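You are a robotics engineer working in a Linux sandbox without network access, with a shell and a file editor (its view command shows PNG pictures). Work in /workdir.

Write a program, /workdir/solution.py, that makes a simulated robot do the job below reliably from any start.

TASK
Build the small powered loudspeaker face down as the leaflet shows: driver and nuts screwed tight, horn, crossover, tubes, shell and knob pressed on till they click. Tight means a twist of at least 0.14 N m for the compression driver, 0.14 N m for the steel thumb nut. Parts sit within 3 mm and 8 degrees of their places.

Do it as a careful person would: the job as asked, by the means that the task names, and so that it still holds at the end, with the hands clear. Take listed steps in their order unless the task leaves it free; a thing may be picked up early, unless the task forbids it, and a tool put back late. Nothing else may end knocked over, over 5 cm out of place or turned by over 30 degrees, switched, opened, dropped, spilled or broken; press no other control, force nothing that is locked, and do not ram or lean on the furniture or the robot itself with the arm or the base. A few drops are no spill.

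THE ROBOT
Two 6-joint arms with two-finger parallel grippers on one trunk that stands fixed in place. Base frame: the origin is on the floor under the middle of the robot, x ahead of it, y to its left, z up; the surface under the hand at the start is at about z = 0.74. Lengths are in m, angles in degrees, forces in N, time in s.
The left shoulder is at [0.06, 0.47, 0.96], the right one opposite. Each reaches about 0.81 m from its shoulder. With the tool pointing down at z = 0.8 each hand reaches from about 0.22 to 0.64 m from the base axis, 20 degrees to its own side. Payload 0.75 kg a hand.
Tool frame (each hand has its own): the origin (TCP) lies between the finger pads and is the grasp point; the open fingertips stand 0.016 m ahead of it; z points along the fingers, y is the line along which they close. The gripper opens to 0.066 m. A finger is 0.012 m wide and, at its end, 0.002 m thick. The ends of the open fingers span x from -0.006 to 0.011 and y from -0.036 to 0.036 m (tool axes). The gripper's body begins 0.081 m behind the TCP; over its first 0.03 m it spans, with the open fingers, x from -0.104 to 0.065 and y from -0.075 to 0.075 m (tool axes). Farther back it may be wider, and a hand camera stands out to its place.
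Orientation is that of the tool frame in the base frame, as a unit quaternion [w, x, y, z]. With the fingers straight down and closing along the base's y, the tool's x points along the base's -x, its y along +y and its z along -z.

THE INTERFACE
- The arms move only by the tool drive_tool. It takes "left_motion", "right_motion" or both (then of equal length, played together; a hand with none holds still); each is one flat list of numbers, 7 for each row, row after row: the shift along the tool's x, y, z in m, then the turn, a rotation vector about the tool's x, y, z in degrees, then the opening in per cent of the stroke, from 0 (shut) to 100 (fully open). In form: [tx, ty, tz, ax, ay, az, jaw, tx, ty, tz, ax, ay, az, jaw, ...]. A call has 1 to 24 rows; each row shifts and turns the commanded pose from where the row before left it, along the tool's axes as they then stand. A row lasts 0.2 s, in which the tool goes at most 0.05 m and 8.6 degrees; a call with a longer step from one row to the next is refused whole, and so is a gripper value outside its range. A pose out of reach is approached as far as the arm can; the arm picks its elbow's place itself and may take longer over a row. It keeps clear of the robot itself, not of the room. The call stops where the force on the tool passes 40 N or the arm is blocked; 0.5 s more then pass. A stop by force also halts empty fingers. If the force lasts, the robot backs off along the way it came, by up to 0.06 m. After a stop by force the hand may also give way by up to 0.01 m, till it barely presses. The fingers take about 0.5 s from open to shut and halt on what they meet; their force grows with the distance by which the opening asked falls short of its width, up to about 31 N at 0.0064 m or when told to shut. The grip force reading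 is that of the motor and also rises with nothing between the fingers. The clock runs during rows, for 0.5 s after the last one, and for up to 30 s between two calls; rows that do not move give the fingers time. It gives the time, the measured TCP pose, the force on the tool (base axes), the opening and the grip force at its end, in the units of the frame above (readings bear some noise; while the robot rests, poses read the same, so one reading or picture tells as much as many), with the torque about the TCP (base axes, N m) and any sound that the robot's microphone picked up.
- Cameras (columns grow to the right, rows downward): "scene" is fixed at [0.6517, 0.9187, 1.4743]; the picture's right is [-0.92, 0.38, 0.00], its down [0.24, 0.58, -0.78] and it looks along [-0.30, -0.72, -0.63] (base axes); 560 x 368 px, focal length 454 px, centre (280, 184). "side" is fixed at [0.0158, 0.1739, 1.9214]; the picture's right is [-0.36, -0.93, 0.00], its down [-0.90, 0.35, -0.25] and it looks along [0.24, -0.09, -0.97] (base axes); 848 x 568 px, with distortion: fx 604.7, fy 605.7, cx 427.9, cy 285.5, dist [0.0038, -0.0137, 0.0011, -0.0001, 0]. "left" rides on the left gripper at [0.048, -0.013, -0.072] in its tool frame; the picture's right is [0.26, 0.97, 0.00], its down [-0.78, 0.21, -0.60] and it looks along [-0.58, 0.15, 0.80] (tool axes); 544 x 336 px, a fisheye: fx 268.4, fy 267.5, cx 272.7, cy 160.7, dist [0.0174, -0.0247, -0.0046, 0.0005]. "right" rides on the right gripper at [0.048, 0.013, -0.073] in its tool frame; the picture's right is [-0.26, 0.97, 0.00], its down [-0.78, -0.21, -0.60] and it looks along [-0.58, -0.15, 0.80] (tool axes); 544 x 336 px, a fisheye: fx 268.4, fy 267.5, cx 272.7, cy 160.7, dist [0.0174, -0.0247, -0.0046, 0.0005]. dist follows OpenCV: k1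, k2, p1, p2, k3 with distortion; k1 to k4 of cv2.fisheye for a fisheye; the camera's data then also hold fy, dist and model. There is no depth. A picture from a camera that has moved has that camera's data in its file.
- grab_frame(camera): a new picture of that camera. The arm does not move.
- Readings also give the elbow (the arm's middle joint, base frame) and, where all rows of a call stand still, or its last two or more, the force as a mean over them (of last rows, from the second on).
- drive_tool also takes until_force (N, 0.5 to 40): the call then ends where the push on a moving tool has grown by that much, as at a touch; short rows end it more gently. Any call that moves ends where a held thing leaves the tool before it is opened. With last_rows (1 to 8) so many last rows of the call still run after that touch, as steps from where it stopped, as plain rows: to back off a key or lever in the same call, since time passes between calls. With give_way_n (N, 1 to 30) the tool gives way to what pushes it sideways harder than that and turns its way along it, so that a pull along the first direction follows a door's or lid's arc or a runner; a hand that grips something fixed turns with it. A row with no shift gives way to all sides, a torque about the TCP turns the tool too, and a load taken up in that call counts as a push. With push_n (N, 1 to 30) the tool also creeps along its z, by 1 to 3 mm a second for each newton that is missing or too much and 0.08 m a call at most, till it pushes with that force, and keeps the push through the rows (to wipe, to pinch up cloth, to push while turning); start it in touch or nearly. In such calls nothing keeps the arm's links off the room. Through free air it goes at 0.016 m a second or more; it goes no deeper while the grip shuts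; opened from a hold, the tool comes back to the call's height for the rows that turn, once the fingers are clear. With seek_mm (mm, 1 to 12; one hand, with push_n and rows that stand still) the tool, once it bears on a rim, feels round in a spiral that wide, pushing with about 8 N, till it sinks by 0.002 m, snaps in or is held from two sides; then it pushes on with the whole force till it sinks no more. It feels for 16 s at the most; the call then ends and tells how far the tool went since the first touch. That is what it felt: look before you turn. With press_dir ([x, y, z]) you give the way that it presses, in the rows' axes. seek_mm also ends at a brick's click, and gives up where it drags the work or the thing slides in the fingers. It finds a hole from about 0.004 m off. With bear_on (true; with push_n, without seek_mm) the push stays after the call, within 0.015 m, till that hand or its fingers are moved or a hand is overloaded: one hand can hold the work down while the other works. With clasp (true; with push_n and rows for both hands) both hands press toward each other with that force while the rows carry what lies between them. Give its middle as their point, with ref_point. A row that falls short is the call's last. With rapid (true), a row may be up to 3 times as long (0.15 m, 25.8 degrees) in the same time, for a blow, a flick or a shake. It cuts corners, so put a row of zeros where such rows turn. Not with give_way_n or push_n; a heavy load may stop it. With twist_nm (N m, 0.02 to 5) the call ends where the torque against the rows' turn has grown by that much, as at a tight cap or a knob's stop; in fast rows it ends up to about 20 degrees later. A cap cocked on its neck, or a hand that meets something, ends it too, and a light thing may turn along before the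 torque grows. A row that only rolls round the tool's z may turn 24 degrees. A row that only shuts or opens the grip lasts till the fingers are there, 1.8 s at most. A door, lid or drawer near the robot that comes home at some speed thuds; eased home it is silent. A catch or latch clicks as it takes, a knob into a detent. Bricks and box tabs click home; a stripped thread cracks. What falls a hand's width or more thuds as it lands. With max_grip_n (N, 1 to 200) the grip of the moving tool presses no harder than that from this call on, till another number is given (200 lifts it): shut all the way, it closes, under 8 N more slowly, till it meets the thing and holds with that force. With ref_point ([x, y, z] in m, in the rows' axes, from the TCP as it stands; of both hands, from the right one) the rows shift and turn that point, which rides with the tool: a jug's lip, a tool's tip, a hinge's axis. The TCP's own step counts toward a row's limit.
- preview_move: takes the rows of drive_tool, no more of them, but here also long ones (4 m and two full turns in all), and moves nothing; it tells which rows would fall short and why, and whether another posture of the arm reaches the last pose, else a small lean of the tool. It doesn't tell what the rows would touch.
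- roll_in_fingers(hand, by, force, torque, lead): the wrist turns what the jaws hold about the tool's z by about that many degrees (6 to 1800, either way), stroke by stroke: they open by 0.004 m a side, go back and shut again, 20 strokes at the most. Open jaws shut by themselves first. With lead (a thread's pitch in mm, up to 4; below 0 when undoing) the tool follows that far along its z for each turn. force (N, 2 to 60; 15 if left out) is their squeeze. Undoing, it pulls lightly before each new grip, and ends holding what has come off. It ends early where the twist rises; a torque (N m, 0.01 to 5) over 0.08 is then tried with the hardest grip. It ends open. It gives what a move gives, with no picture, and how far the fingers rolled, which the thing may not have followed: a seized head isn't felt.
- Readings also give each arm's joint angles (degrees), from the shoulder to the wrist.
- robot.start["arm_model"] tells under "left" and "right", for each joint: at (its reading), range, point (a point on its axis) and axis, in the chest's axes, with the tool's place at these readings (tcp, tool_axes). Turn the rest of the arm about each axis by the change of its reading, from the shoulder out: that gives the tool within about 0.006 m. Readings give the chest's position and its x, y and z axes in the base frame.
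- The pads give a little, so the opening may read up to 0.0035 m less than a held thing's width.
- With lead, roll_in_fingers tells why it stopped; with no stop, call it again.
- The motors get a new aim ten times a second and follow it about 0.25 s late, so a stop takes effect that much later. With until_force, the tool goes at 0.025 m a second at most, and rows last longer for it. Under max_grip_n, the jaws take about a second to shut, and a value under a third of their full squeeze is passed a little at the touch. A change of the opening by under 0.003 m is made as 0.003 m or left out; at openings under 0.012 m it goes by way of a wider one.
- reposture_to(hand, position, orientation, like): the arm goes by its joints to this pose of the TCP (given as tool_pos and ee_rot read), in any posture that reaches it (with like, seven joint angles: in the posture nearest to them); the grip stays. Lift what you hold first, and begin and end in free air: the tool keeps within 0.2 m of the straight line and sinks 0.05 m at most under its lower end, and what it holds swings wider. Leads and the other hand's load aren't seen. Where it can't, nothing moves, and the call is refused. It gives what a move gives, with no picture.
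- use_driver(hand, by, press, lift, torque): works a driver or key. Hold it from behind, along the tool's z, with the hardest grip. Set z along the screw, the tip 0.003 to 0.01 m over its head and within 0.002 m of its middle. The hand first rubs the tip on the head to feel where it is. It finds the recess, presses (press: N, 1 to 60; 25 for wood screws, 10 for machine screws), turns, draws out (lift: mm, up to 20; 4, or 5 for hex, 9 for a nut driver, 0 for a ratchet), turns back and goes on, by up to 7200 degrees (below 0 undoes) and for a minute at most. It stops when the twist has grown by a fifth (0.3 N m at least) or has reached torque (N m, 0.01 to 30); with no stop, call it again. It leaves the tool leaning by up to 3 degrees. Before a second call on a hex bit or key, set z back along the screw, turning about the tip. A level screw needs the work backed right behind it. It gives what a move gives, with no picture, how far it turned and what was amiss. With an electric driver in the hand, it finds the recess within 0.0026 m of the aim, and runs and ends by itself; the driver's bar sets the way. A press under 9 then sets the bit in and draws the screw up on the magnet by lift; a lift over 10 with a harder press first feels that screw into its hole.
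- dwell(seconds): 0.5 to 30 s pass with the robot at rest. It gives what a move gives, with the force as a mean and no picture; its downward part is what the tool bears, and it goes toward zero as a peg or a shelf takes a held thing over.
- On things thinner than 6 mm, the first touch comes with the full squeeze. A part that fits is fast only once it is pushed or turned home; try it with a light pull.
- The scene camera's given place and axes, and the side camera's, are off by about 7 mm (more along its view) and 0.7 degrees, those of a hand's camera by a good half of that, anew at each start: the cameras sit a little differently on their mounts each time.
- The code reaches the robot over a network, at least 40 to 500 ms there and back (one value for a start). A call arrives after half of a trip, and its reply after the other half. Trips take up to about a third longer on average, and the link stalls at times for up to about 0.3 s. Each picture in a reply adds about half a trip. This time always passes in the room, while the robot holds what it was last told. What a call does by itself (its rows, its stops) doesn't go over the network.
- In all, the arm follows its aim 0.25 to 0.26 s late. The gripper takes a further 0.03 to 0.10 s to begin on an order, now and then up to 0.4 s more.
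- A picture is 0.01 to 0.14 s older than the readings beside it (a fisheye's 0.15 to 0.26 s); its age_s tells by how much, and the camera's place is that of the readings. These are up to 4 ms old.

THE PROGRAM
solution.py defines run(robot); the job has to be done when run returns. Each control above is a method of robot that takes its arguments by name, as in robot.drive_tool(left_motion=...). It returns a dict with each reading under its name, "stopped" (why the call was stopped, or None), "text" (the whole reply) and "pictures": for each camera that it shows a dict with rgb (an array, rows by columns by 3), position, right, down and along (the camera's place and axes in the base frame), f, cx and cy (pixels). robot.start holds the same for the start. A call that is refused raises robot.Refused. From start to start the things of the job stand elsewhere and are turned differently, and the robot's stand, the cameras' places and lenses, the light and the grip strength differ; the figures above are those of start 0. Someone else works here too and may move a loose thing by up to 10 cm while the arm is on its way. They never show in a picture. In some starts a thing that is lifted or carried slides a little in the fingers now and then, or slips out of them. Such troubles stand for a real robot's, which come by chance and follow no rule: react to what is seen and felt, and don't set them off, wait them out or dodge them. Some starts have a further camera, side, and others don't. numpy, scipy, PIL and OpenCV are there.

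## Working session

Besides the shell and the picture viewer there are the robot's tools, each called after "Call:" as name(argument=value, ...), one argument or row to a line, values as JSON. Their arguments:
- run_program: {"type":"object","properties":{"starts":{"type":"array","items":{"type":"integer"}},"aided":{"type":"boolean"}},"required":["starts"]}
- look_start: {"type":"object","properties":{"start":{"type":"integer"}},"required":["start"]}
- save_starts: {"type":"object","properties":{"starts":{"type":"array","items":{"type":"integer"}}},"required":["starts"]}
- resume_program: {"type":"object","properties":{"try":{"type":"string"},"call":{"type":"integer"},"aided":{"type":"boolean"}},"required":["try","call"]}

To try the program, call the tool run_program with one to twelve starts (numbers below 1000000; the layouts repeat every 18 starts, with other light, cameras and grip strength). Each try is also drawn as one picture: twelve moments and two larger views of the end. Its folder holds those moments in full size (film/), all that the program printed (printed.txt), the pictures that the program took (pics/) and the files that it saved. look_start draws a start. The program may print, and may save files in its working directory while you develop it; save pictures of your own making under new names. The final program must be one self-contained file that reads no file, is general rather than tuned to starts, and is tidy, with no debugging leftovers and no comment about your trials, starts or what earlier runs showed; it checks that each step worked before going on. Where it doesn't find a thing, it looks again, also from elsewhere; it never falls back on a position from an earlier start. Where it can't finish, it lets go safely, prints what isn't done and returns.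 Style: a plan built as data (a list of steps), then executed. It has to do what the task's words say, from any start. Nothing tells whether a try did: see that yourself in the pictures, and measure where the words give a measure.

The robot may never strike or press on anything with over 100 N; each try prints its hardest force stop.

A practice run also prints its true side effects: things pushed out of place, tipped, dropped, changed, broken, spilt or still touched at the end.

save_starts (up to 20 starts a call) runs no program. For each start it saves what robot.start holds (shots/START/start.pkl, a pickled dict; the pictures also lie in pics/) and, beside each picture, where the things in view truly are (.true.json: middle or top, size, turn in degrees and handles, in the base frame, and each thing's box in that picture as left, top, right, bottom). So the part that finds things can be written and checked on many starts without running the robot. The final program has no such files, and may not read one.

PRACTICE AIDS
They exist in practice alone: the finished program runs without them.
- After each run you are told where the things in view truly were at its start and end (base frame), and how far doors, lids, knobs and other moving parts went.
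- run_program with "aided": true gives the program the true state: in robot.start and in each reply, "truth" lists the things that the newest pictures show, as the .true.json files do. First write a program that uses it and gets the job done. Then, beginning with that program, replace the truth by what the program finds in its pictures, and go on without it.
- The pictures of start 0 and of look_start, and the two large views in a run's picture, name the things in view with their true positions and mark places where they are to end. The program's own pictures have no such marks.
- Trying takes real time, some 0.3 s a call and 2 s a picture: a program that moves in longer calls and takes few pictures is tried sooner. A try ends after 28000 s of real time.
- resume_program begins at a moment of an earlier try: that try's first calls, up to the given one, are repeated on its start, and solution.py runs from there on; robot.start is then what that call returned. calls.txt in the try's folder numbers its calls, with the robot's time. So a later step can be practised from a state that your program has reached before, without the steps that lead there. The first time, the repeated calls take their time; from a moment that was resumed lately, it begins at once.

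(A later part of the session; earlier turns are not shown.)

```bash
cd /workdir && cat src/j_planner.py
```

```text
# ---------------------------------------------------------------- planning

ROUND = 24
STEEPEST = 51
STOPOVER = 4.0
TURNING_SPARE = 8 * MM
ON_THE_WAY = np.linspace(0, 1, 13)
FINGERTIPS = np.array([3.5, 0, 16]) * MM
HAND_CORNERS = np.array([(-104, 0, -81), (60, 0, -63), (75, 0, -83), (-1.6, 0, 11), (8.5, 0, 11)]) * MM


@dataclass(frozen=True)
class Handling:
    """How a part is held, in kg, mm and degrees: at which points, how far down the fingers, and from where.

    It looks the same after so many turns. With a length its ends look the same, too; keyed, they differ in use.
    """
    mass: float
    width: float
    points: tuple
    depth: float
    turns: int
    azimuths: tuple = (0,)
    tilt: int = 48
    slant: float = 0.0
    length: float = 0.0
    keyed: bool = False

    def opening(self, spare=18 * MM):
        return min(self.width * MM + spare, STROKE)

    @cached_property
    def ends(self):
        return [np.eye(4)] + [pose((0, 0, self.length * MM), about("y", 180))] * (self.length > 0)

    @cached_property
    def grips(self):
        """Tool poses in the part's frame, apart from its symmetries; some are for when it has fallen on its head."""
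        tilts = [(tilt, 0) for tilt in range(-self.tilt, self.tilt + 1, 8)]
        tilts += [(tilt, 7) for tilt in (-156, -132, 132, 156, 180) if self.tilt > 120]
        return np.array([end @ pose((point - lower * UP) * MM, about("z", azimuth) @ about("x", self.slant))
                         @ pose(rotation=about("y", tilt) @ DOWN) @ pose((-2.5 * MM, 0, -self.depth * MM))
                         for end in self.ends[:1 + self.keyed] for point in self.points for azimuth in self.azimuths
                         for tilt, lower in tilts])

    @cached_property
    def symmetries(self):
        return np.array([end @ flat_pose(0, 0, 0, 360 * i / self.turns)
                         for end in self.ends[:2 - self.keyed] for i in range(self.turns)])


HANDLING = {
    "woofer": Handling(0.55, 54, ((0, 0, 45),), 6, 4, tuple(range(0, 90, 15))),
    "nut": Handling(0.03, 21, ((0, 0, 17),), 9, ROUND, tilt=128),
    "crossover": Handling(0.05, 25, ((0, 0, 14),), 9, 2, (45, 60, 75, 90, 105, 120, 135)),
    "horn": Handling(0.06, 30, ((0, 0, 30),), 9, 2, tuple(range(0, 180, 15))),
    "driver": Handling(0.2, 52, ((0, 0, 17),), 8, ROUND, tilt=128),
    "tube": Handling(0.01, 26, ((0, 0, 40),), 9, ROUND, tilt=104, length=55),
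    "shell": Handling(0.4, 45, ((5, 72, 84), (5, -72, 84)), 4, 1, (0, 180)),
    "amplifier": Handling(0.25, 44, ((-18, 0, 26),), 9, 1, (90, 270)),
    "knob": Handling(0.01, 22, ((0, 0, 12),), 10, ROUND, tilt=128),
    "baffle": Handling(0.0, 5, tuple((x, y, 24) for x in (-20, 10) for y in (-86.7, 86.7)), 13.5, 1, (0, 180)),
}
# Holds that only serve to slide a part out of an awkward place.
MAKESHIFT = {
    "tube": Handling(0.0, 54, ((0, 0, 27.5),), 13, ROUND, (0,), 0, 90, 55),
    "nut": Handling(0.0, 22, ((0, 0, 11),), 13, ROUND, (0,), 0, 90),
    "knob": Handling(0.0, 17, ((0, 0, 8.5),), 13, ROUND, (0,), 0, 90),
    "crossover": Handling(0.0, 25, ((0, 0, 18),), 14, 2, (0, 15, 30, 150, 165)),
    "amplifier": Handling(0.0, 49, ((-18, 0, 26),), 9, 1, (68, 79, 101, 112, 248, 259, 281, 292)),
    "shell": Handling(0.0, 12, ((171.5, 0, 62),), 9, 1, (90, 270)),
}


@dataclass
class Leg:
    """One carry: twin is a symmetry of the thing, in whose frame the tool takes it at grip and brings it to goal."""
    arm: Arm
    thing: Thing
    handling: Handling
    twin: np.ndarray
    grip: np.ndarray
    goal: np.ndarray
    cost: float
    last: bool = True


def makeshifts(thing):
    return [MAKESHIFT[thing.kind]] if thing.kind in MAKESHIFT else []


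def cheapest(legs):
    return min(legs, key=lambda leg: leg.cost, default=None)


def stands(place):
    return abs(place[2, 2]) > 0.7


def level(place):
    """A round thing's pose, turned about its axis so that y is level if it lies."""
    return place if stands(place) else place @ flat_pose(0, 0, 0, np.degrees(np.arctan2(place[2, 1], place[2, 0])))


def resting(shape, tilt):
    """The pose of a shape that is tipped by so many degrees and set on the origin."""
    corners = shape.corners @ about("y", tilt).T
    return pose((-(corners[:, 0].min() + corners[:, 0].max()) / 2, 0, -corners[:, 2].min()), about("y", tilt))


def upright_grip(thing, yaw):
    point = apply(thing.pose(), np.array(thing.handling.points[0]) * MM)
    return backed(pose(point, about("z", yaw) @ DOWN), (thing.handling.depth - 2) * MM)


def outline_of(thing):
    """Points round the thing as it is seen from above when it rests, in its own frame."""
    if thing.handling.turns == ROUND or not stands(thing.pose()):
        return thing.shape.corners
    hull = np.pad(cv2.convexHull(thing.shape.corners[:, :2].astype(np.float32))[:, 0], ((0, 0), (0, 1)))
    return np.vstack([along_line(a, b, 0.015)[:, :3] for a, b in zip(hull, np.roll(hull, 1, 0))] + [hull])


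def slid(place, shifts):
    """A pose after each of some shifts in x, y and degrees about its own upright."""
    places = np.tile(place, (len(shifts), 1, 1))
    places[:, :3, :3] = Rotation.from_euler("z", shifts[:, 2:], degrees=True).as_matrix() @ place[:3, :3]
    places[:, :2, 3] += shifts[:, :2]
    return places


def gap_to(thing, places, points):
    """Least level distance of some points from an oblong thing at each of the places."""
    local = (points[:, :2] - places[:, None, :2, 3]) @ places[:, :2, :2]
    return np.linalg.norm(np.maximum(np.abs(local) - thing.shape.corners[:, :2].max(0), 0), axis=-1).min(1)


def grid_of(*ranges):
    return np.array(list(itertools.product(*ranges)), float)


def stopovers(first, lay, pick, last, price, may_stay):
    """The cheapest chain of places that leads from the first grips to the last, with its cost.

    For each place and grip, lay and pick are the costs of setting the thing down there and of taking it again.
    """
    onward = last
    for _ in range(4):
        later = (pick + onward).min(1) + price
        onward = np.minimum(last, (lay + later[:, None]).min(0))
    total = (first + lay).min(1) + np.minimum(later, price + 60 if may_stay else np.inf)
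    stops = [np.argmin(total)]
    for _ in range(3):
        grip = np.argmin(pick[stops[-1]] + onward)
        if onward[grip] < last[grip]:
            stops.append(np.argmin(lay[:, grip] + later))
    return total.min(), stops


class Planner:
    """Chooses arms, grips and places on the table."""

    def __init__(self, arms, room):
        self.arms, self.room, self.chance = arms, room, np.random.default_rng(0)

    @staticmethod
    def strain(arm, tools, rise=0.0, load=0.0):
        """Cost of working at tool poses, with room to go up from them; with a rise, of joining parts there."""
        upward, cost = tools[..., 2, :3], np.full(tools.shape[:-2], np.inf)
        able = (upward[..., 2] < -np.cos(np.radians(STEEPEST))) & (np.abs(upward[..., 1]) < 0.25)
        able &= (upward @ HAND_CORNERS.T).min(-1) + tools[..., 2, 3] > TABLE + 6 * MM
        tools, upward = tools[able], upward[able]
        cost[able] = np.max([arm.kinematics.strain(lifted(tools, up), load) for up in (0, rise + 0.015)], 0)
        cost[able] += 25 * np.abs(upward[:, 1]) + 4 * (rise > 0) * upward[:, 0] ** 2
        return cost

    def holds(self, arm, handling, places, rise=0.0):
        """Least cost of each grip on a part at each of the places, whatever is around."""
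        twins = np.array_split(places[:, None, None] @ handling.symmetries[:, None], len(places) // 100 + 1)
        return np.vstack([self.strain(arm, some @ handling.grips, rise, handling.mass).min(1) for some in twins])

    def choices(self, arm, handling, place, relief, wanted=True, rise=0.0):
< truncated lines 224-240 >
...oud, 2 * MM) < 0.4 * MM] = np.inf
            result[arm] = cost, inverse(thing.pose()) @ places
        return result

    def legs(self, thing, handling, takes, goal, relief, rise=0.0):
        """The best carry to a goal for each arm that has one."""
        for arm, (cost, twins) in takes.items():
            more, places = self.choices(arm, handling, goal, relief, np.isfinite(cost), rise)
            i = np.argmin(cost + more)
            if np.isfinite(more[i]):
                yield Leg(arm, thing, handling, twins[i], handling.grips[i], places[i], cost[i] + more[i])

    def spots(self, thing, relief):
        """Some poses in which the thing may rest on the table, with a cost for being cramped or far."""
        handling, free, upward = thing.handling, self.room.free(relief), thing.pose()[2, 2]
        grid = grid_of(np.arange(0.22, 0.7, 0.015), np.arange(-0.63, 0.64, 0.015))
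        grid = grid[free[cells_of(grid)] > 0.03]
        rests = [flat_pose(0, 0, 0, yaw) for yaw in np.arange(0, 360 / handling.turns, 15)]
        if handling.turns == ROUND and (upward < 0.7 or handling.length):
            rests = 4 * rests + [flat_pose(0, 0, 0, yaw) @ resting(thing.shape, 90) for yaw in range(0, 360, 20)]
            rests += 4 * [resting(thing.shape, 180)] if upward < -0.7 else []
        pairs = self.chance.permutation(len(grid) * len(rests))[:12000]
        places, outline = np.array(rests)[pairs % len(rests)], outline_of(thing)
        places[:, :3, 3] += np.c_[grid[pairs // len(rests)], np.full(len(pairs), TABLE)]
        room = free[cells_of(apply_all(places, np.vstack([outline, outline / 2])))].min(1)
        places, room = places[room > 0.015][:900], room[room > 0.015][:900]
        far = np.linalg.norm(places[:, :2, 3] - thing.pose()[:2, 3], axis=1)
        return places, (np.maximum(0.04 - room, 0) / 0.015) ** 2 + 4 * far

    def route(self, thing, goal, rise, ghosts=()):
        """The first carry on the best way to a goal, which may lead over places on the table.

        With ghosts the thing is only put aside for now, where it can be taken when these bodies have come.
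        """
        handling, relief, aside = thing.handling, self.room.relief(thing), bool(ghosts)
        takes = self.takes(thing, handling, relief)
        direct = None if aside else cheapest(self.legs(thing, handling, takes, goal, relief, rise))
        limit = direct.cost - 1 if direct else np.inf
        if limit < 6 + 4 * (handling.length > 0):
            return direct
        then = self.room.relief(thing, ghosts) if aside else relief
        places, price = self.spots(thing, then)
        if not len(places):
            return direct

        def among(things, place, up=0.0):
            return np.hstack([self.choices(arm, handling, place, things, rise=up)[0] for arm in self.arms])

        def in_the_open(some, up=0.0):
            return np.hstack([self.holds(arm, handling, some, up) for arm in self.arms])

        first = np.hstack([takes[arm][0] for arm in self.arms])
        last = in_the_open(goal[None], rise)[0] if aside else among(relief, goal, rise)
        lay, unchecked = in_the_open(places), np.ones(len(places), bool)
        pick = lay.copy()
        for doubt in (*np.arange(0.5, 12, 0.1), np.inf):
            cost, stops = stopovers(first, lay, pick, last, price + STOPOVER + np.where(unchecked, doubt, 0), aside)
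            if cost >= limit:
                break
            if not unchecked[stops].any():
                return replace(cheapest(self.legs(thing, handling, takes, places[stops[0]], relief)), last=False)
            for i in [i for i in stops if unchecked[i]]:
                lay[i], unchecked[i] = among(relief, places[i]), False
                pick[i] = among(then, places[i]) if aside else lay[i]
        return direct

    def slide(self, thing):
        """A short way over the table, by a makeshift hold, to where the thing can be taken properly."""
        relief, outline = self.room.relief(thing), outline_of(thing)
        handlings = [replace(thing.handling, mass=0, depth=13), *makeshifts(thing)]
        takes, free = [self.takes(thing, handling, relief) for handling in handlings], self.room.free(relief)
        shifts = grid_of(*[np.arange(-0.09, 0.091, 0.015)] * 2, (-40, -20, 0, 20, 40))
        room = [free[cells_of(apply_all(slid(thing.pose(), share * shifts), outline))].min(1) for share in ON_THE_WAY]
        places = slid(thing.pose(), shifts)
        cost = np.min([self.holds(arm, thing.handling, places).min(1) for arm in self.arms], 0)
        cost += 15 * np.hypot(*shifts[:, :2].T) + np.maximum(0.05 - room[-1], 0) / 0.01
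        cost[(np.min(room, 0) < np.minimum(room[0], 0.012)) | (np.hypot(*shifts[:, :2].T) < 0.02)] = np.inf
        for i in np.argsort(cost)[:min(80, np.isfinite(cost).sum())]:
            if min(self.choices(arm, thing.handling, level(places[i]), relief)[0].min() for arm in self.arms) < 8:
                legs = [self.slide_to(thing, *way, places[i], relief) for way in zip(handlings, takes)]
                if any(legs):
                    return cheapest(filter(None, legs))
        return None

    def slide_to(self, thing, handling, takes, goal, relief):
        """The best way to slide a thing to a goal without turning it over."""
        legs = []
        for arm, (cost, twins) in takes.items():
            tools, able = goal @ twins @ handling.grips, np.isfinite(cost)
            cost = cost + self.strain(arm, tools)
            cost[able] += relief.crowding(tools[able], hand_cloud(arm, handling.opening()))
            i = np.argmin(cost)
            if np.isfinite(cost[i]):
                legs.append(Leg(arm, thing, handling, twins[i], handling.grips[i], goal @ twins[i], cost[i]))
        return cheapest(legs)

    def tow(self, baffle, goal):
        """The best way to slide the baffle to a goal, by its rim or by a stout part on it."""
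        legs, relief = [], self.room.relief(baffle)
        for thing in [t for t in self.room.things if t is baffle or t.root() is baffle and t.handling.mass > 0.2]:
            for rank, handling in enumerate((replace(thing.handling, mass=0), *makeshifts(thing))):
                local = inverse(baffle.pose()) @ thing.pose()
                leg = self.slide_to(thing, handling, self.takes(thing, handling, self.room.relief(thing)), goal @ local,
                                    relief)
                if leg:
                    legs.append(Leg(leg.arm, baffle, handling, np.eye(4), local @ leg.twin @ leg.grip, goal,
                                    leg.cost + 4 * rank))
        return cheapest(legs)

    def set_down(self, arm):
        """The best place on the table for what the arm holds; if it cannot rest properly, just as it hangs."""
        thing, relief = arm.held, self.room.relief(arm.held)
        spots, price = self.spots(thing, relief)
        hanging = pose(rotation=DOWN) @ thing.local()
        height = TABLE + max(-apply(hanging, thing.shape.corners)[:, 2].min(), 0.02)
        for places in (spots[:, None] @ thing.handling.symmetries,
                       np.array([[flat_pose(*spot[:2, 3], height, yaw_of(spot)) @ hanging] for spot in spots])):
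            cost = (self.strain(arm, places @ inverse(thing.local()), 0, arm.load) + price[:, None]).ravel()
            best = np.argsort(cost)[:200]
            places = places.reshape(-1, 4, 4)[best]
            cloud = hand_cloud(arm, thing.handling.opening())
            cost = cost[best] + relief.crowding(places @ inverse(thing.local()), cloud)
            if np.isfinite(cost).any():
                return places[np.argmin(cost)]
        raise Trouble(f"there is no place to set the {thing.kind} down")

    def share_out(self, steps, baffle, ghosts=()):
        """For each step the loose thing that suits it, if there is one, and the cost of bringing it in one carry.

        A thing that is loose on top of others comes first.
        """
        result = {}
        for kind in dict.fromkeys(step.kind for step in steps):
            loose = [thing for thing in self.room.things if thing.kind == kind and not thing.parent]
            wanted = [step for step in steps if step.kind == kind][:len(loose)]
            cost = np.zeros((len(wanted), len(loose)))
            for j, thing in enumerate(loose):
                takes = self.takes(thing, thing.handling, self.room.relief(thing, ghosts))
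                for i, step in enumerate(wanted):
                    site = (baffle @ step.nominal())[None]
                    cost[i, j] = min(20, *((takes[arm][0] + self.holds(arm, thing.handling, site, step.rise * MM)).min()
                                           for arm in self.arms))
            on_top = [apply(thing.pose(), thing.shape.corners)[:, 2].min() > TABLE + 0.012 for thing in loose]
            pairs = zip(*linear_sum_assignment(cost - 25 * np.outer(np.arange(len(wanted)) == 0, on_top)))
            result.update({wanted[i]: (loose[j], cost[i, j]) for i, j in pairs})
        return result

    def upright(self, points):
        """Least cost of a tool that points straight down at each point, with room above it."""
        tools = np.tile(pose(rotation=DOWN), (len(points), 1, 1))
        tools[:, :3, 3] = points + 0.02 * UP
        stretch = np.min([arm.kinematics.stretch(tools) for arm in self.arms], 0)
        return np.where(stretch < REACH - 4 * MM, (np.maximum(stretch - 0.565, 0) / 0.015) ** 2, np.inf)

    def effort(self, places, steps, cramped):
        """How awkward the steps are with the baffle at each of some places.

        Heavy things, and one that is cramped, are to come in one carry.
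        """
        cost = np.zeros(len(places))
        for step in sorted(steps, key=lambda step: not step.thread):
            able, handling = np.flatnonzero(np.isfinite(cost)), HANDLING[step.kind]
            sites = places[able] @ step.nominal()
            if step.thread:
                cost[able] += 0.6 * self.upright(sites[:, :3, 3] + 0.025 * UP)
            for thing in [t for t in self.room.things if t.kind == step.kind]:
                if handling.mass > 0.1 and not step.thread or thing is cramped and step is steps[0]:
                    arm = min(self.arms, key=lambda a: norm(a.kinematics.shoulder - thing.pose()[:3, 3]))
                    cost[able] += 0.6 * self.holds(arm, handling, sites, step.rise * MM).min(1)
        return cost

    def station(self, baffle, steps, stuck, cramped=None):
        """The best place for the baffle from which the steps can be done, and the things in its way.

        It stays off the things that are stuck, and well off one that is cramped.
        """
        here, outline = baffle.pose(), outline_of(baffle)
        shifts = grid_of(np.arange(-0.264, 0.1, 0.012), np.arange(-0.195, 0.2, 0.015), np.arange(-40, 41, 10))
        places = slid(here, shifts)
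        inside = cv2.distanceTransform(self.room.top.astype(np.uint8), cv2.DIST_L2, 5) * CELL
        core = inside[cells_of(apply_all(places, outline * (0.85, 0.72, 0)))].min(1)
        beside = self.room.ground[cells_of(apply_all(places, outline * (1.2, 1.25, 0)))].max(1)
        able = (core > 0) & (beside < TABLE + MM)
        cost = 8 * np.hypot(*shifts[:, :2].T) + np.abs(shifts[:, 2]) / 30 + np.maximum(0.035 - core, 0) / 0.012
        cost[able] += self.effort(places[able], steps, cramped)
        able &= np.isfinite(cost)
        shifts, places, cost, blocked = shifts[able], places[able], cost[able], {}
        for thing in [t for t in self.room.things if t.root() is not baffle and able.any()]:
            points = apply(thing.pose(), outline_of(thing))
            gaps = [gap_to(baffle, slid(here, share * shifts), points) for share in ON_THE_WAY]
            blocked[thing] = np.min(gaps[1:], 0) < np.minimum(0.014, gaps[0] - 3 * MM)
            size = thing.shape.size
            cost += (thing is cramped) * np.maximum(0.08 - gaps[-1], 0) / 0.004
            cost += np.where(blocked[thing], np.inf if thing in stuck else 0.5 + 20 * size,
                             np.maximum(0.3 * size - 0.05 - gaps[-1], 0) / 0.015)
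        if np.isfinite(cost).any():
            best = np.argmin(cost)
            return places[best], [thing for thing in blocked if blocked[thing][best]]
        if len(steps) == 1:
            raise Trouble("there is no place for the baffle within reach")
        return self.station(baffle, steps[:-1], stuck, cramped)

    def viewpoint(self, arm, point, distance, unlike=()):
        """A tool pose from which the camera sees a point from about this distance, and not along the given lines."""
        seat = arm.camera_seat()
        sight = seat[:3, :3] @ unit((0, -0.27, 1))
        turns = [about("z", azimuth) @ about("y", tilt) @ DOWN
                 for azimuth in range(0, 360, 15) for tilt in range(-40, 41, 10)]
        tools = np.array([pose(point - r @ (seat[:3, 3] + distance * sight), r) for r in turns])
        lines = tools[:, :3, :3] @ sight
        cost = arm.kinematics.strain(tools) + 8 * (lines[:, 2] + 1) + 3 * (tools[:, 0, 0] + 1)
        cost += np.degrees(np.abs(arm.kinematics.solve(tools) - arm.q)).max(1) / 60
        for line in unlike:
            cost += 6 * np.exp(-np.square(np.linalg.norm(lines - line, axis=1) / 0.4))
        able = np.flatnonzero(np.isfinite(cost))
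        cost[able[self.room.relief().clearance(tools[able], hand_cloud(arm, STROKE), 20 * MM) < 0.02]] = np.inf
        return tools[np.argmin(cost)], cost.min()

    def stroke(self, thing):
        """The arm that can roll furthest round an upright thing, the yaw at which it begins, and how far it gets."""
        relief, best = self.room.relief(but=thing), (None, 0.0, 0.0)
        yaws = np.arange(0, 360, 10.0)
        tools = np.array([upright_grip(thing, yaw) for yaw in yaws])
        for arm in self.arms:
            order = np.argsort(arm.kinematics.solve(tools)[:, 5])
            free = np.isfinite(arm.kinematics.strain(lifted(tools, 0.012)))
            free &= np.isfinite(relief.crowding(tools, hand_cloud(arm, thing.handling.opening(TURNING_SPARE))))
            for is_free, run in itertools.groupby(order, key=lambda i: free[i]):
                run = list(run)
                span = 10.0 * (len(run) - 1) - arm.kinematics.stretch(tools[0])
                if is_free and span > best[2]:
                    best = arm, yaws[run[0]], span
        return best

    def poke(self, arm, point, rim):
        """The best pose of the shut fingers with their tips on a circle round a point, and its cost."""
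        tools = np.array([pose(point, about("z", azimuth)) @ pose((side * rim, 0, 0), about("y", tilt) @ DOWN)
                          @ pose(-FINGERTIPS)
                          for azimuth, tilt, side in grid_of(range(0, 360, 15), range(-24, 25, 8), SIDES)])
        cost = self.strain(arm, tools, 0.01)
        cost += self.room.relief().crowding(lifted(tools, 0.022), hand_cloud(arm, 0.0))
        return tools[np.argmin(cost)], cost.min()
```

```bash
cd /workdir && pkill -f fz.py; grep -c " ok " /tmp/fz_a.txt; grep FAIL /tmp/fz_a.txt | cut -c1-100; cat src/k_plan.py src/l_mover.py
```

```text
44
1007 17 FAIL woofer: there is no way to bring the woofer 16s | horR0/0> tubL2/2> tubR42/48> [move nu
1009 1 FAIL second woofer nut: there is no way to bring the nut 25s | tubL2/2> ~bafL8/8 wooR24/24 nu
1016 8 FAIL second woofer nut: there is no way to bring the nut 21s | ~bafL0/0 wooR40/40 nutL0/0 (l3
1022 14 FAIL second plate nut: there is no way to bring the nut 32s | driR8/8> tubR42/48> tubL2/2> ~
1025 17 FAIL second plate nut: there is no way to bring the nut 35s | [move horn (438.6,-108.2,740.0
1040 14 FAIL second woofer nut: there is no way to bring the nut 18s | tubR6/6> tubL18/18> nutL0/0> 
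1044 0 FAIL first plate nut: there is no way to bring the nut 42s | tubL2/2> nutL0/0> nutR0/0> knoL0
# ---------------------------------------------------------------- the plan

@dataclass(frozen=True)
class Thread:
    """A screwed joint: the twist asked for in N m, its length in mm and about how many turns that takes."""
    twist: float
    length: float
    turns: float


@dataclass(frozen=True)
class Click:
    """A pressed joint: it is pushed in the grip if that can do it, else with the fingertips round these points."""
    points: tuple
    rim: float = 0.0
    in_grip: bool = True


@dataclass(frozen=True)
class Step:
    """A part goes to a site on another part, in mm; it first meets that part when it is rise above the site."""
    name: str
    kind: str
    base: str
    site: tuple
    rise: float
    thread: Thread = None
    click: Click = None

    def local(self):
        return pose(np.array(self.site) * MM)

    def nominal(self):
        """The site in the baffle's frame."""
        below = [step for step in PLAN if step.kind == self.base]
        return below[0].nominal() @ self.local() if below else self.local()


NUT_THREAD = Thread(twist=0.14, length=5.3, turns=6.2)
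TUBE_CLICK = Click(((0, 0, 55),), rim=12)
PLAN = [
    Step("woofer", "woofer", "baffle", (-68, 0, 20), 18),
    Step("first woofer nut", "nut", "baffle", (-118, -50, 24), 14, NUT_THREAD),
    Step("second woofer nut", "nut", "baffle", (-18, 50, 24), 14, NUT_THREAD),
    Step("crossover", "crossover", "baffle", (24, 0, 25.2), 8.3, click=Click(((0, 0, 20),))),
    Step("horn", "horn", "baffle", (88, 0, 20), 7, click=Click(((0, 0, 45),), rim=10)),
    Step("compression driver", "driver", "horn", (0, 0, 36), 9, Thread(twist=0.14, length=4, turns=3)),
    Step("first port tube", "tube", "baffle", (100, 64, 20), 7, click=TUBE_CLICK),
    Step("second port tube", "tube", "baffle", (100, -64, 20), 7, click=TUBE_CLICK),
    Step("rear shell", "shell", "baffle", (0, 0, 20), 8, click=Click(((-72, 20, 93), (72, -20, 93)), in_grip=False)),
    Step("amplifier plate", "amplifier", "shell", (0, 0, 82), 17),
    Step("first plate nut", "nut", "shell", (-77, 0, 97), 13, NUT_THREAD),
    Step("second plate nut", "nut", "shell", (77, 0, 97), 13, NUT_THREAD),
    Step("volume knob", "knob", "amplifier", (36.3, 26.3, 16.3), 9.5, click=Click(((0, 0, 17),))),
]
# ---------------------------------------------------------------- getting about

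ON_TABLE = spread_of((2, 2, 0.2), (0.1, 0.1, 2))
JUST_FOUND = spread_of((3, 3, 0.2), (0.1, 0.1, 3))
CONVINCING, FURTHEST, SMALL = 1.1, 0.78, 0.07
FLOORS = (0, 0.02, 0.093, 0.115)
SURVEY = ((0.55, 0.05), (0.3, 0.03), (0.3, 0.28), (0.36, 0.52), (0.58, 0.55), (0.58, 0.3))


class Mover:
    """Moves the hands through the room, one at a time, and looks with them."""

    def __init__(self, robot):
        self.belief, self.things = Belief(), []
        self.arms = [Arm(robot, self.belief, hand) for hand in ("left", "right")]
        self.room = Room(self.things)
        self.eyes, self.planner = Eyes(robot, self.belief, self.room), Planner(self.arms, self.room)

    def go(self, arm, *tools, stride=0.04):
        reply = arm.move(*tools, stride=stride, rest=2)
        if arm.has_lost():
            raise Trouble(f"the {arm.held.kind} slipped out of the fingers")
        if reply["stopped"]:
            raise Trouble(f"the arm was stopped: {reply['stopped']}")
        if arm.is_wound():
            arm.unwind(self.home(arm))
            raise Trouble("the forearm rolled over")

    def rise(self, arm, height, stride=0.015):
        self.go(arm, arm.kinematics.within(lifted(arm.pose(), height)), stride=stride)

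    def fly(self, arm, tool):
        """Goes up, over and down to a pose, as low as the things on the way allow, and gently with a load."""
        cloud, relief = hand_cloud(arm, max(arm.opening, arm.jaw / 100 * STROKE)), self.room.relief(arm.held)
        if arm.held:
            cloud = np.vstack([cloud, apply(arm.held.local(), arm.held.shape.skin(10 * MM))])
        ends = arm.pose(), tool
        for height in min(end[2, 3] for end in ends) + np.arange(0, 0.36, 0.015):
            above = [arm.kinematics.within(lifted(end, max(height - end[2, 3], 0))) for end in ends]
            start = arm.joints_for(above[0])
            way = [arm.pose(q=q) for q in (start, *arm.path_to(above[1], start, 0.02))]
            if relief.clearance(way, cloud, 20 * MM).min() > 18 * MM:
                corners = [corner for corner, end in zip(above, ends) if corner[2, 3] > end[2, 3] + 2 * MM]
                return self.go(arm, *corners, tool, stride=0.022 if arm.held else 0.04)
        raise Trouble("there is no free way for the hand")

    @staticmethod
    def home(arm):
        return pose(arm.kinematics.shoulder + (0.27, -0.03 * arm.side, 0.08), DOWN)

    def park(self, arm):
        if arm.miss(self.home(arm))[0] > 0.06:
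            self.fly(arm, self.home(arm))

    def travel(self, arm, tool):
        for other in self.arms:
            if other is not arm:
                self.park(other)
        self.fly(arm, tool)

    def view(self, point, distance, arms=None, unlike=()):
        """Looks at a point with the arm that is best placed for it, otherwise than in some earlier pictures."""
        lines = [unit(point - picture.pose[:3, 3]) for picture in unlike]
        options = [(*self.planner.viewpoint(arm, point, distance, lines), arm) for arm in arms or self.arms]
        tool, cost, arm = min(options, key=lambda option: option[1])
        if not np.isfinite(cost):
            return []
        arm.aim_jaws(STROKE)
        self.travel(arm, tool)
        return [self.eyes.look(arm)]

    def view_round(self, point, distances, arms=None):
        pictures = []
        for distance in distances:
            pictures += self.view(point, distance, arms, pictures)
        return pictures

    def scan(self, distance, shift=0.0):
        return [picture for arm in self.arms for x, y in SURVEY
                for picture in self.view(np.array([x + shift, arm.side * (y + shift), TABLE]), distance, [arm])]


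# ---------------------------------------------------------------- keeping track

def rests_of(thing, fallen):
    """The ways in which a thing may rest, each with its distinct yaws."""
    handling = thing.handling
    rests = [(np.eye(4), [0] if handling.turns == ROUND else range(0, 360 // handling.turns, 5))]
    if handling.length or handling.turns == ROUND and fallen:
        rests.append((resting(thing.shape, 90), range(0, 180 if handling.length else 360, 12)))
    if handling.turns == ROUND and fallen and not handling.length:
        rests.append((resting(thing.shape, 180), [0]))
    return rests


def is_as_before(thing, place):
    """Whether a place is turned about as the thing was when last seen, if it has been."""
    change = thing.pose()[:3, :3].T @ place[:3, :3]
    return thing.pose()[2, 3] > 0.5 and change[2, 2] > 0.7 and (thing.handling.turns > 1 or change[0, 0] > 0.5)


def best_match(thing, pictures):
    """How well the two best pictures show a thing; -1 if none has it in view."""
    shown = sorted(picture.shows(thing) for picture in pictures if picture.shows(thing) >= 0)
    return max(np.mean(shown[-2:]), shown[-1] - 0.1) if shown else -1.0


class Scout(Mover):
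    """Finds the parts, and finds them again when they are not where they were."""

    def __init__(self, robot):
        super().__init__(robot)
        self.missing = [Thing(self.belief, kind, HANDLING[kind]) for kind in ("baffle", *(step.kind for step in PLAN))]
        self.baffle, self.start = self.missing[0], robot.start

    def part(self, kind):
        for thing in self.things:
            if thing.kind == kind:
                return thing
        raise Trouble(f"the {kind} is not to be seen")

    def strike_off(self, root):
        for thing in [thing for thing in self.things if thing.root() is root]:
            self.things.remove(thing)
            self.missing.append(thing)

    def enter(self, root, place, spread):
        root.put(None, place, spread)
        root.handling = HANDLING[root.kind]
        for thing in [thing for thing in self.missing if thing.root() is root]:
            self.missing.remove(thing)
            self.things.append(thing)
        log('found', root.kind, fmt(place))

    def find_baffle(self, pictures):
        """Finds the baffle in single pictures, which needs no good knowledge of the arms."""
        bodies, rest = [(self.baffle.shape, np.eye(4))], (np.eye(4), range(0, 360, 9))
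        guesses = [(*guess, picture) for picture in pictures
                   for guess in Survey([picture], []).guesses(bodies, rest)[:1]]
        guesses.sort(key=lambda guess: -guess[0])
        before = self.belief.state()
        for _, place, first in guesses[:4]:
            self.enter(self.baffle, place, spread_of((30, 30, 0.2), (0.1, 0.1, 6)))
            best = sorted((guess[2] for guess in guesses), key=lambda picture: picture is not first)
            self.eyes.review(best)
            if all(any(p.arm is arm and p.shows(self.baffle) > GOOD_MATCH for p in best) for arm in self.arms):
                self.eyes.review([picture for picture in pictures if picture not in best])
                return
            self.strike_off(self.baffle)
            self.belief.restore(before)

    def candidates(self, survey, root, fallen, count):
        """Poses in which the survey shows a missing thing, the most convincing first."""
        bodies = [(t.shape, inverse(root.pose()) @ t.pose()) for t in self.missing if t.root() is root]
        heights, guesses = Relief([(thing.shape, thing.pose()) for thing in self.things]).heights, []
        floors = cv2.morphologyEx(heights, cv2.MORPH_CLOSE, disc(0.012))[cells_of(PLOTS)] - TABLE
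        area = self.room.open_top()[cells_of(PLOTS)] if fallen and root.shape.size < SMALL else PLOTS[..., 0] < FURTHEST
        nearby = np.linalg.norm(PLOTS - root.pose()[:2, 3], axis=-1) < 0.13
        for floor in FLOORS if fallen and root.shape.size < 0.3 else (0,):
            allowed = (np.abs(floors - floor) < (0.008 if root.shape.size < 0.1 else 0.03)) & area
            allowed &= nearby | (floor < 0.05)
            for rest in rests_of(root, fallen) if allowed.sum() > 50 else ():
                guesses += survey.guesses(bodies, rest, floor, allowed)
        guesses.sort(key=lambda guess: -guess[0])
        results = []
        for _, place in [guess for guess in guesses[:count + 3] if guess[0] > 0.75 * guesses[0][0]]:
            support, place = survey.confirm(bodies, place)
            for yaw in (0, 180)[:1 + (root.handling.turns == 1)] if support > 0.25 else ():
                support, twin = survey.confirm(bodies, place @ flat_pose(0, 0, 0, yaw))
                results.append((support + survey.score(bodies, twin) + 0.12 * is_as_before(root, twin), twin))
                log('  candidate', root.kind, round(results[-1][0] - support, 2), round(support, 2), fmt(twin))
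        return [place for merit, place in sorted(results, key=lambda result: -result[0]) if merit > CONVINCING]

    def find_missing(self, pictures, fallen=False, least=0.0):
        """Looks in some pictures for the missing things that have at least some size."""
        roots = sorted((t for t in self.missing if not t.parent and t.shape.size > least), key=lambda t: -t.shape.size)
        survey = Survey(pictures, self.things) if roots else None
        for kind in dict.fromkeys(root.kind for root in roots):
            wanted, taken = [root for root in roots if root.kind == kind], []
            for place in self.candidates(survey, wanted[0], fallen, len(wanted)):
                corners = apply(place, SHAPES[kind].corners)
                if wanted and all(norm(corners.mean(0) - other) > 0.02 for other in taken):
                    taken.append(corners.mean(0))
                    on_table = corners[:, 2].min() < TABLE + 0.01
                    self.enter(wanted.pop(), place, JUST_FOUND if on_table else spread_of(3, 6))

    def look_over(self, thing):
        size = thing.shape.size
        return self.view_round(apply(thing.pose(), thing.shape.corners.mean(0)), (0.21 + size / 4, 0.19 + size / 4))

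    def make_out(self, thing, pictures):
        """Makes out from close pictures how a thing that may have fallen has come to rest."""
        corners = apply(thing.pose(), thing.shape.corners)
        if thing.handling.turns == ROUND and not thing.handling.length:
            foot = (*(corners.min(0) + corners.max(0))[:2] / 2, corners[:, 2].min())
            places = [flat_pose(*foot, yaw) @ rest for rest, yaws in rests_of(thing, True) for yaw in yaws[::2]]
            merits = [sum(self.eyes.surplus(picture, thing, place) for picture in pictures)
                      for place in (*places, thing.pose())]
            log('  rests', thing.kind, np.round(merits))
            if max(merits) > merits[-1] + 3:
                thing.put(None, places[np.argmax(merits)], spread_of((3, 3, 1), (1, 1, 10)))
                self.eyes.review(pictures)
        elif thing is not self.baffle and 0 <= best_match(thing, pictures) < GOOD_MATCH:
            thing.loosen(5, 6)
            self.eyes.review(pictures)

    def weed(self, pictures):
        """Strikes off the things that the pictures should show and do not; in doubt it adds closer ones."""
        for root in [thing for thing in self.things if not thing.parent]:
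            match = best_match(root, pictures)
            if 0.12 < match < FAIR_MATCH:
                pictures += self.look_over(root)
                match = best_match(root, pictures)
            if 0 <= match < FAIR_MATCH:
                log('struck off', root.kind, round(match, 2))
                self.strike_off(root)

    def sight_baffle(self, distances):
        for arm in self.arms:
            self.view_round(self.part("baffle").pose()[:3, 3] + (-0.05, 0.1 * arm.side, 0), distances, [arm])

    def take_over(self):
        """Finds the table, the parts and the errors of the arms."""
        pictures = [self.eyes.snap(arm, self.start) for arm in self.arms]
        for picture in pictures:
            self.eyes.find_seat(picture.arm, picture)
        self.eyes.review(pictures)
        for attempt, (distance, shift) in enumerate(((0.39, 0), (0.29, 0.02), (0.37, 0.05), (0.33, -0.04))):
            latest = self.scan(distance, shift)
            self.weed(latest)
            pictures += latest
            if self.baffle in self.missing:
                self.find_baffle(pictures)
            if self.baffle in self.things and self.missing:
                self.find_missing(pictures, least=SMALL)
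                self.belief.relax()
                self.eyes.review(pictures)
                self.find_missing(pictures, attempt > 1)
            if self.baffle in self.things:
                Survey(pictures, self.things).chart(self.room)
            if attempt and not self.missing:
                break
        self.sight_baffle((0.24, 0.2))

    def take_stock(self, point):
        """Looks round a point, and further off if that does not show all that has moved or is missing."""
        pictures = self.view_round(point, (0.28, 0.24, 0.22))
        for distance, shift in ((0, 0), (0.33, 0), (0.27, 0.04)):
            if distance:
                pictures += self.scan(distance, shift)
            self.weed(pictures)
            if self.missing:
                known = list(self.things)
                self.find_missing(pictures, True)
                for thing in [thing for thing in self.things if thing not in known and not thing.parent]:
                    for picture in pictures:
                        picture.seen = {t: edges for t, edges in picture.seen.items() if t.root() is not thing}
                    closer = self.look_over(thing)
                    self.make_out(thing, closer)
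                    pictures += closer
                self.weed(pictures)
            if not self.missing:
                return
```

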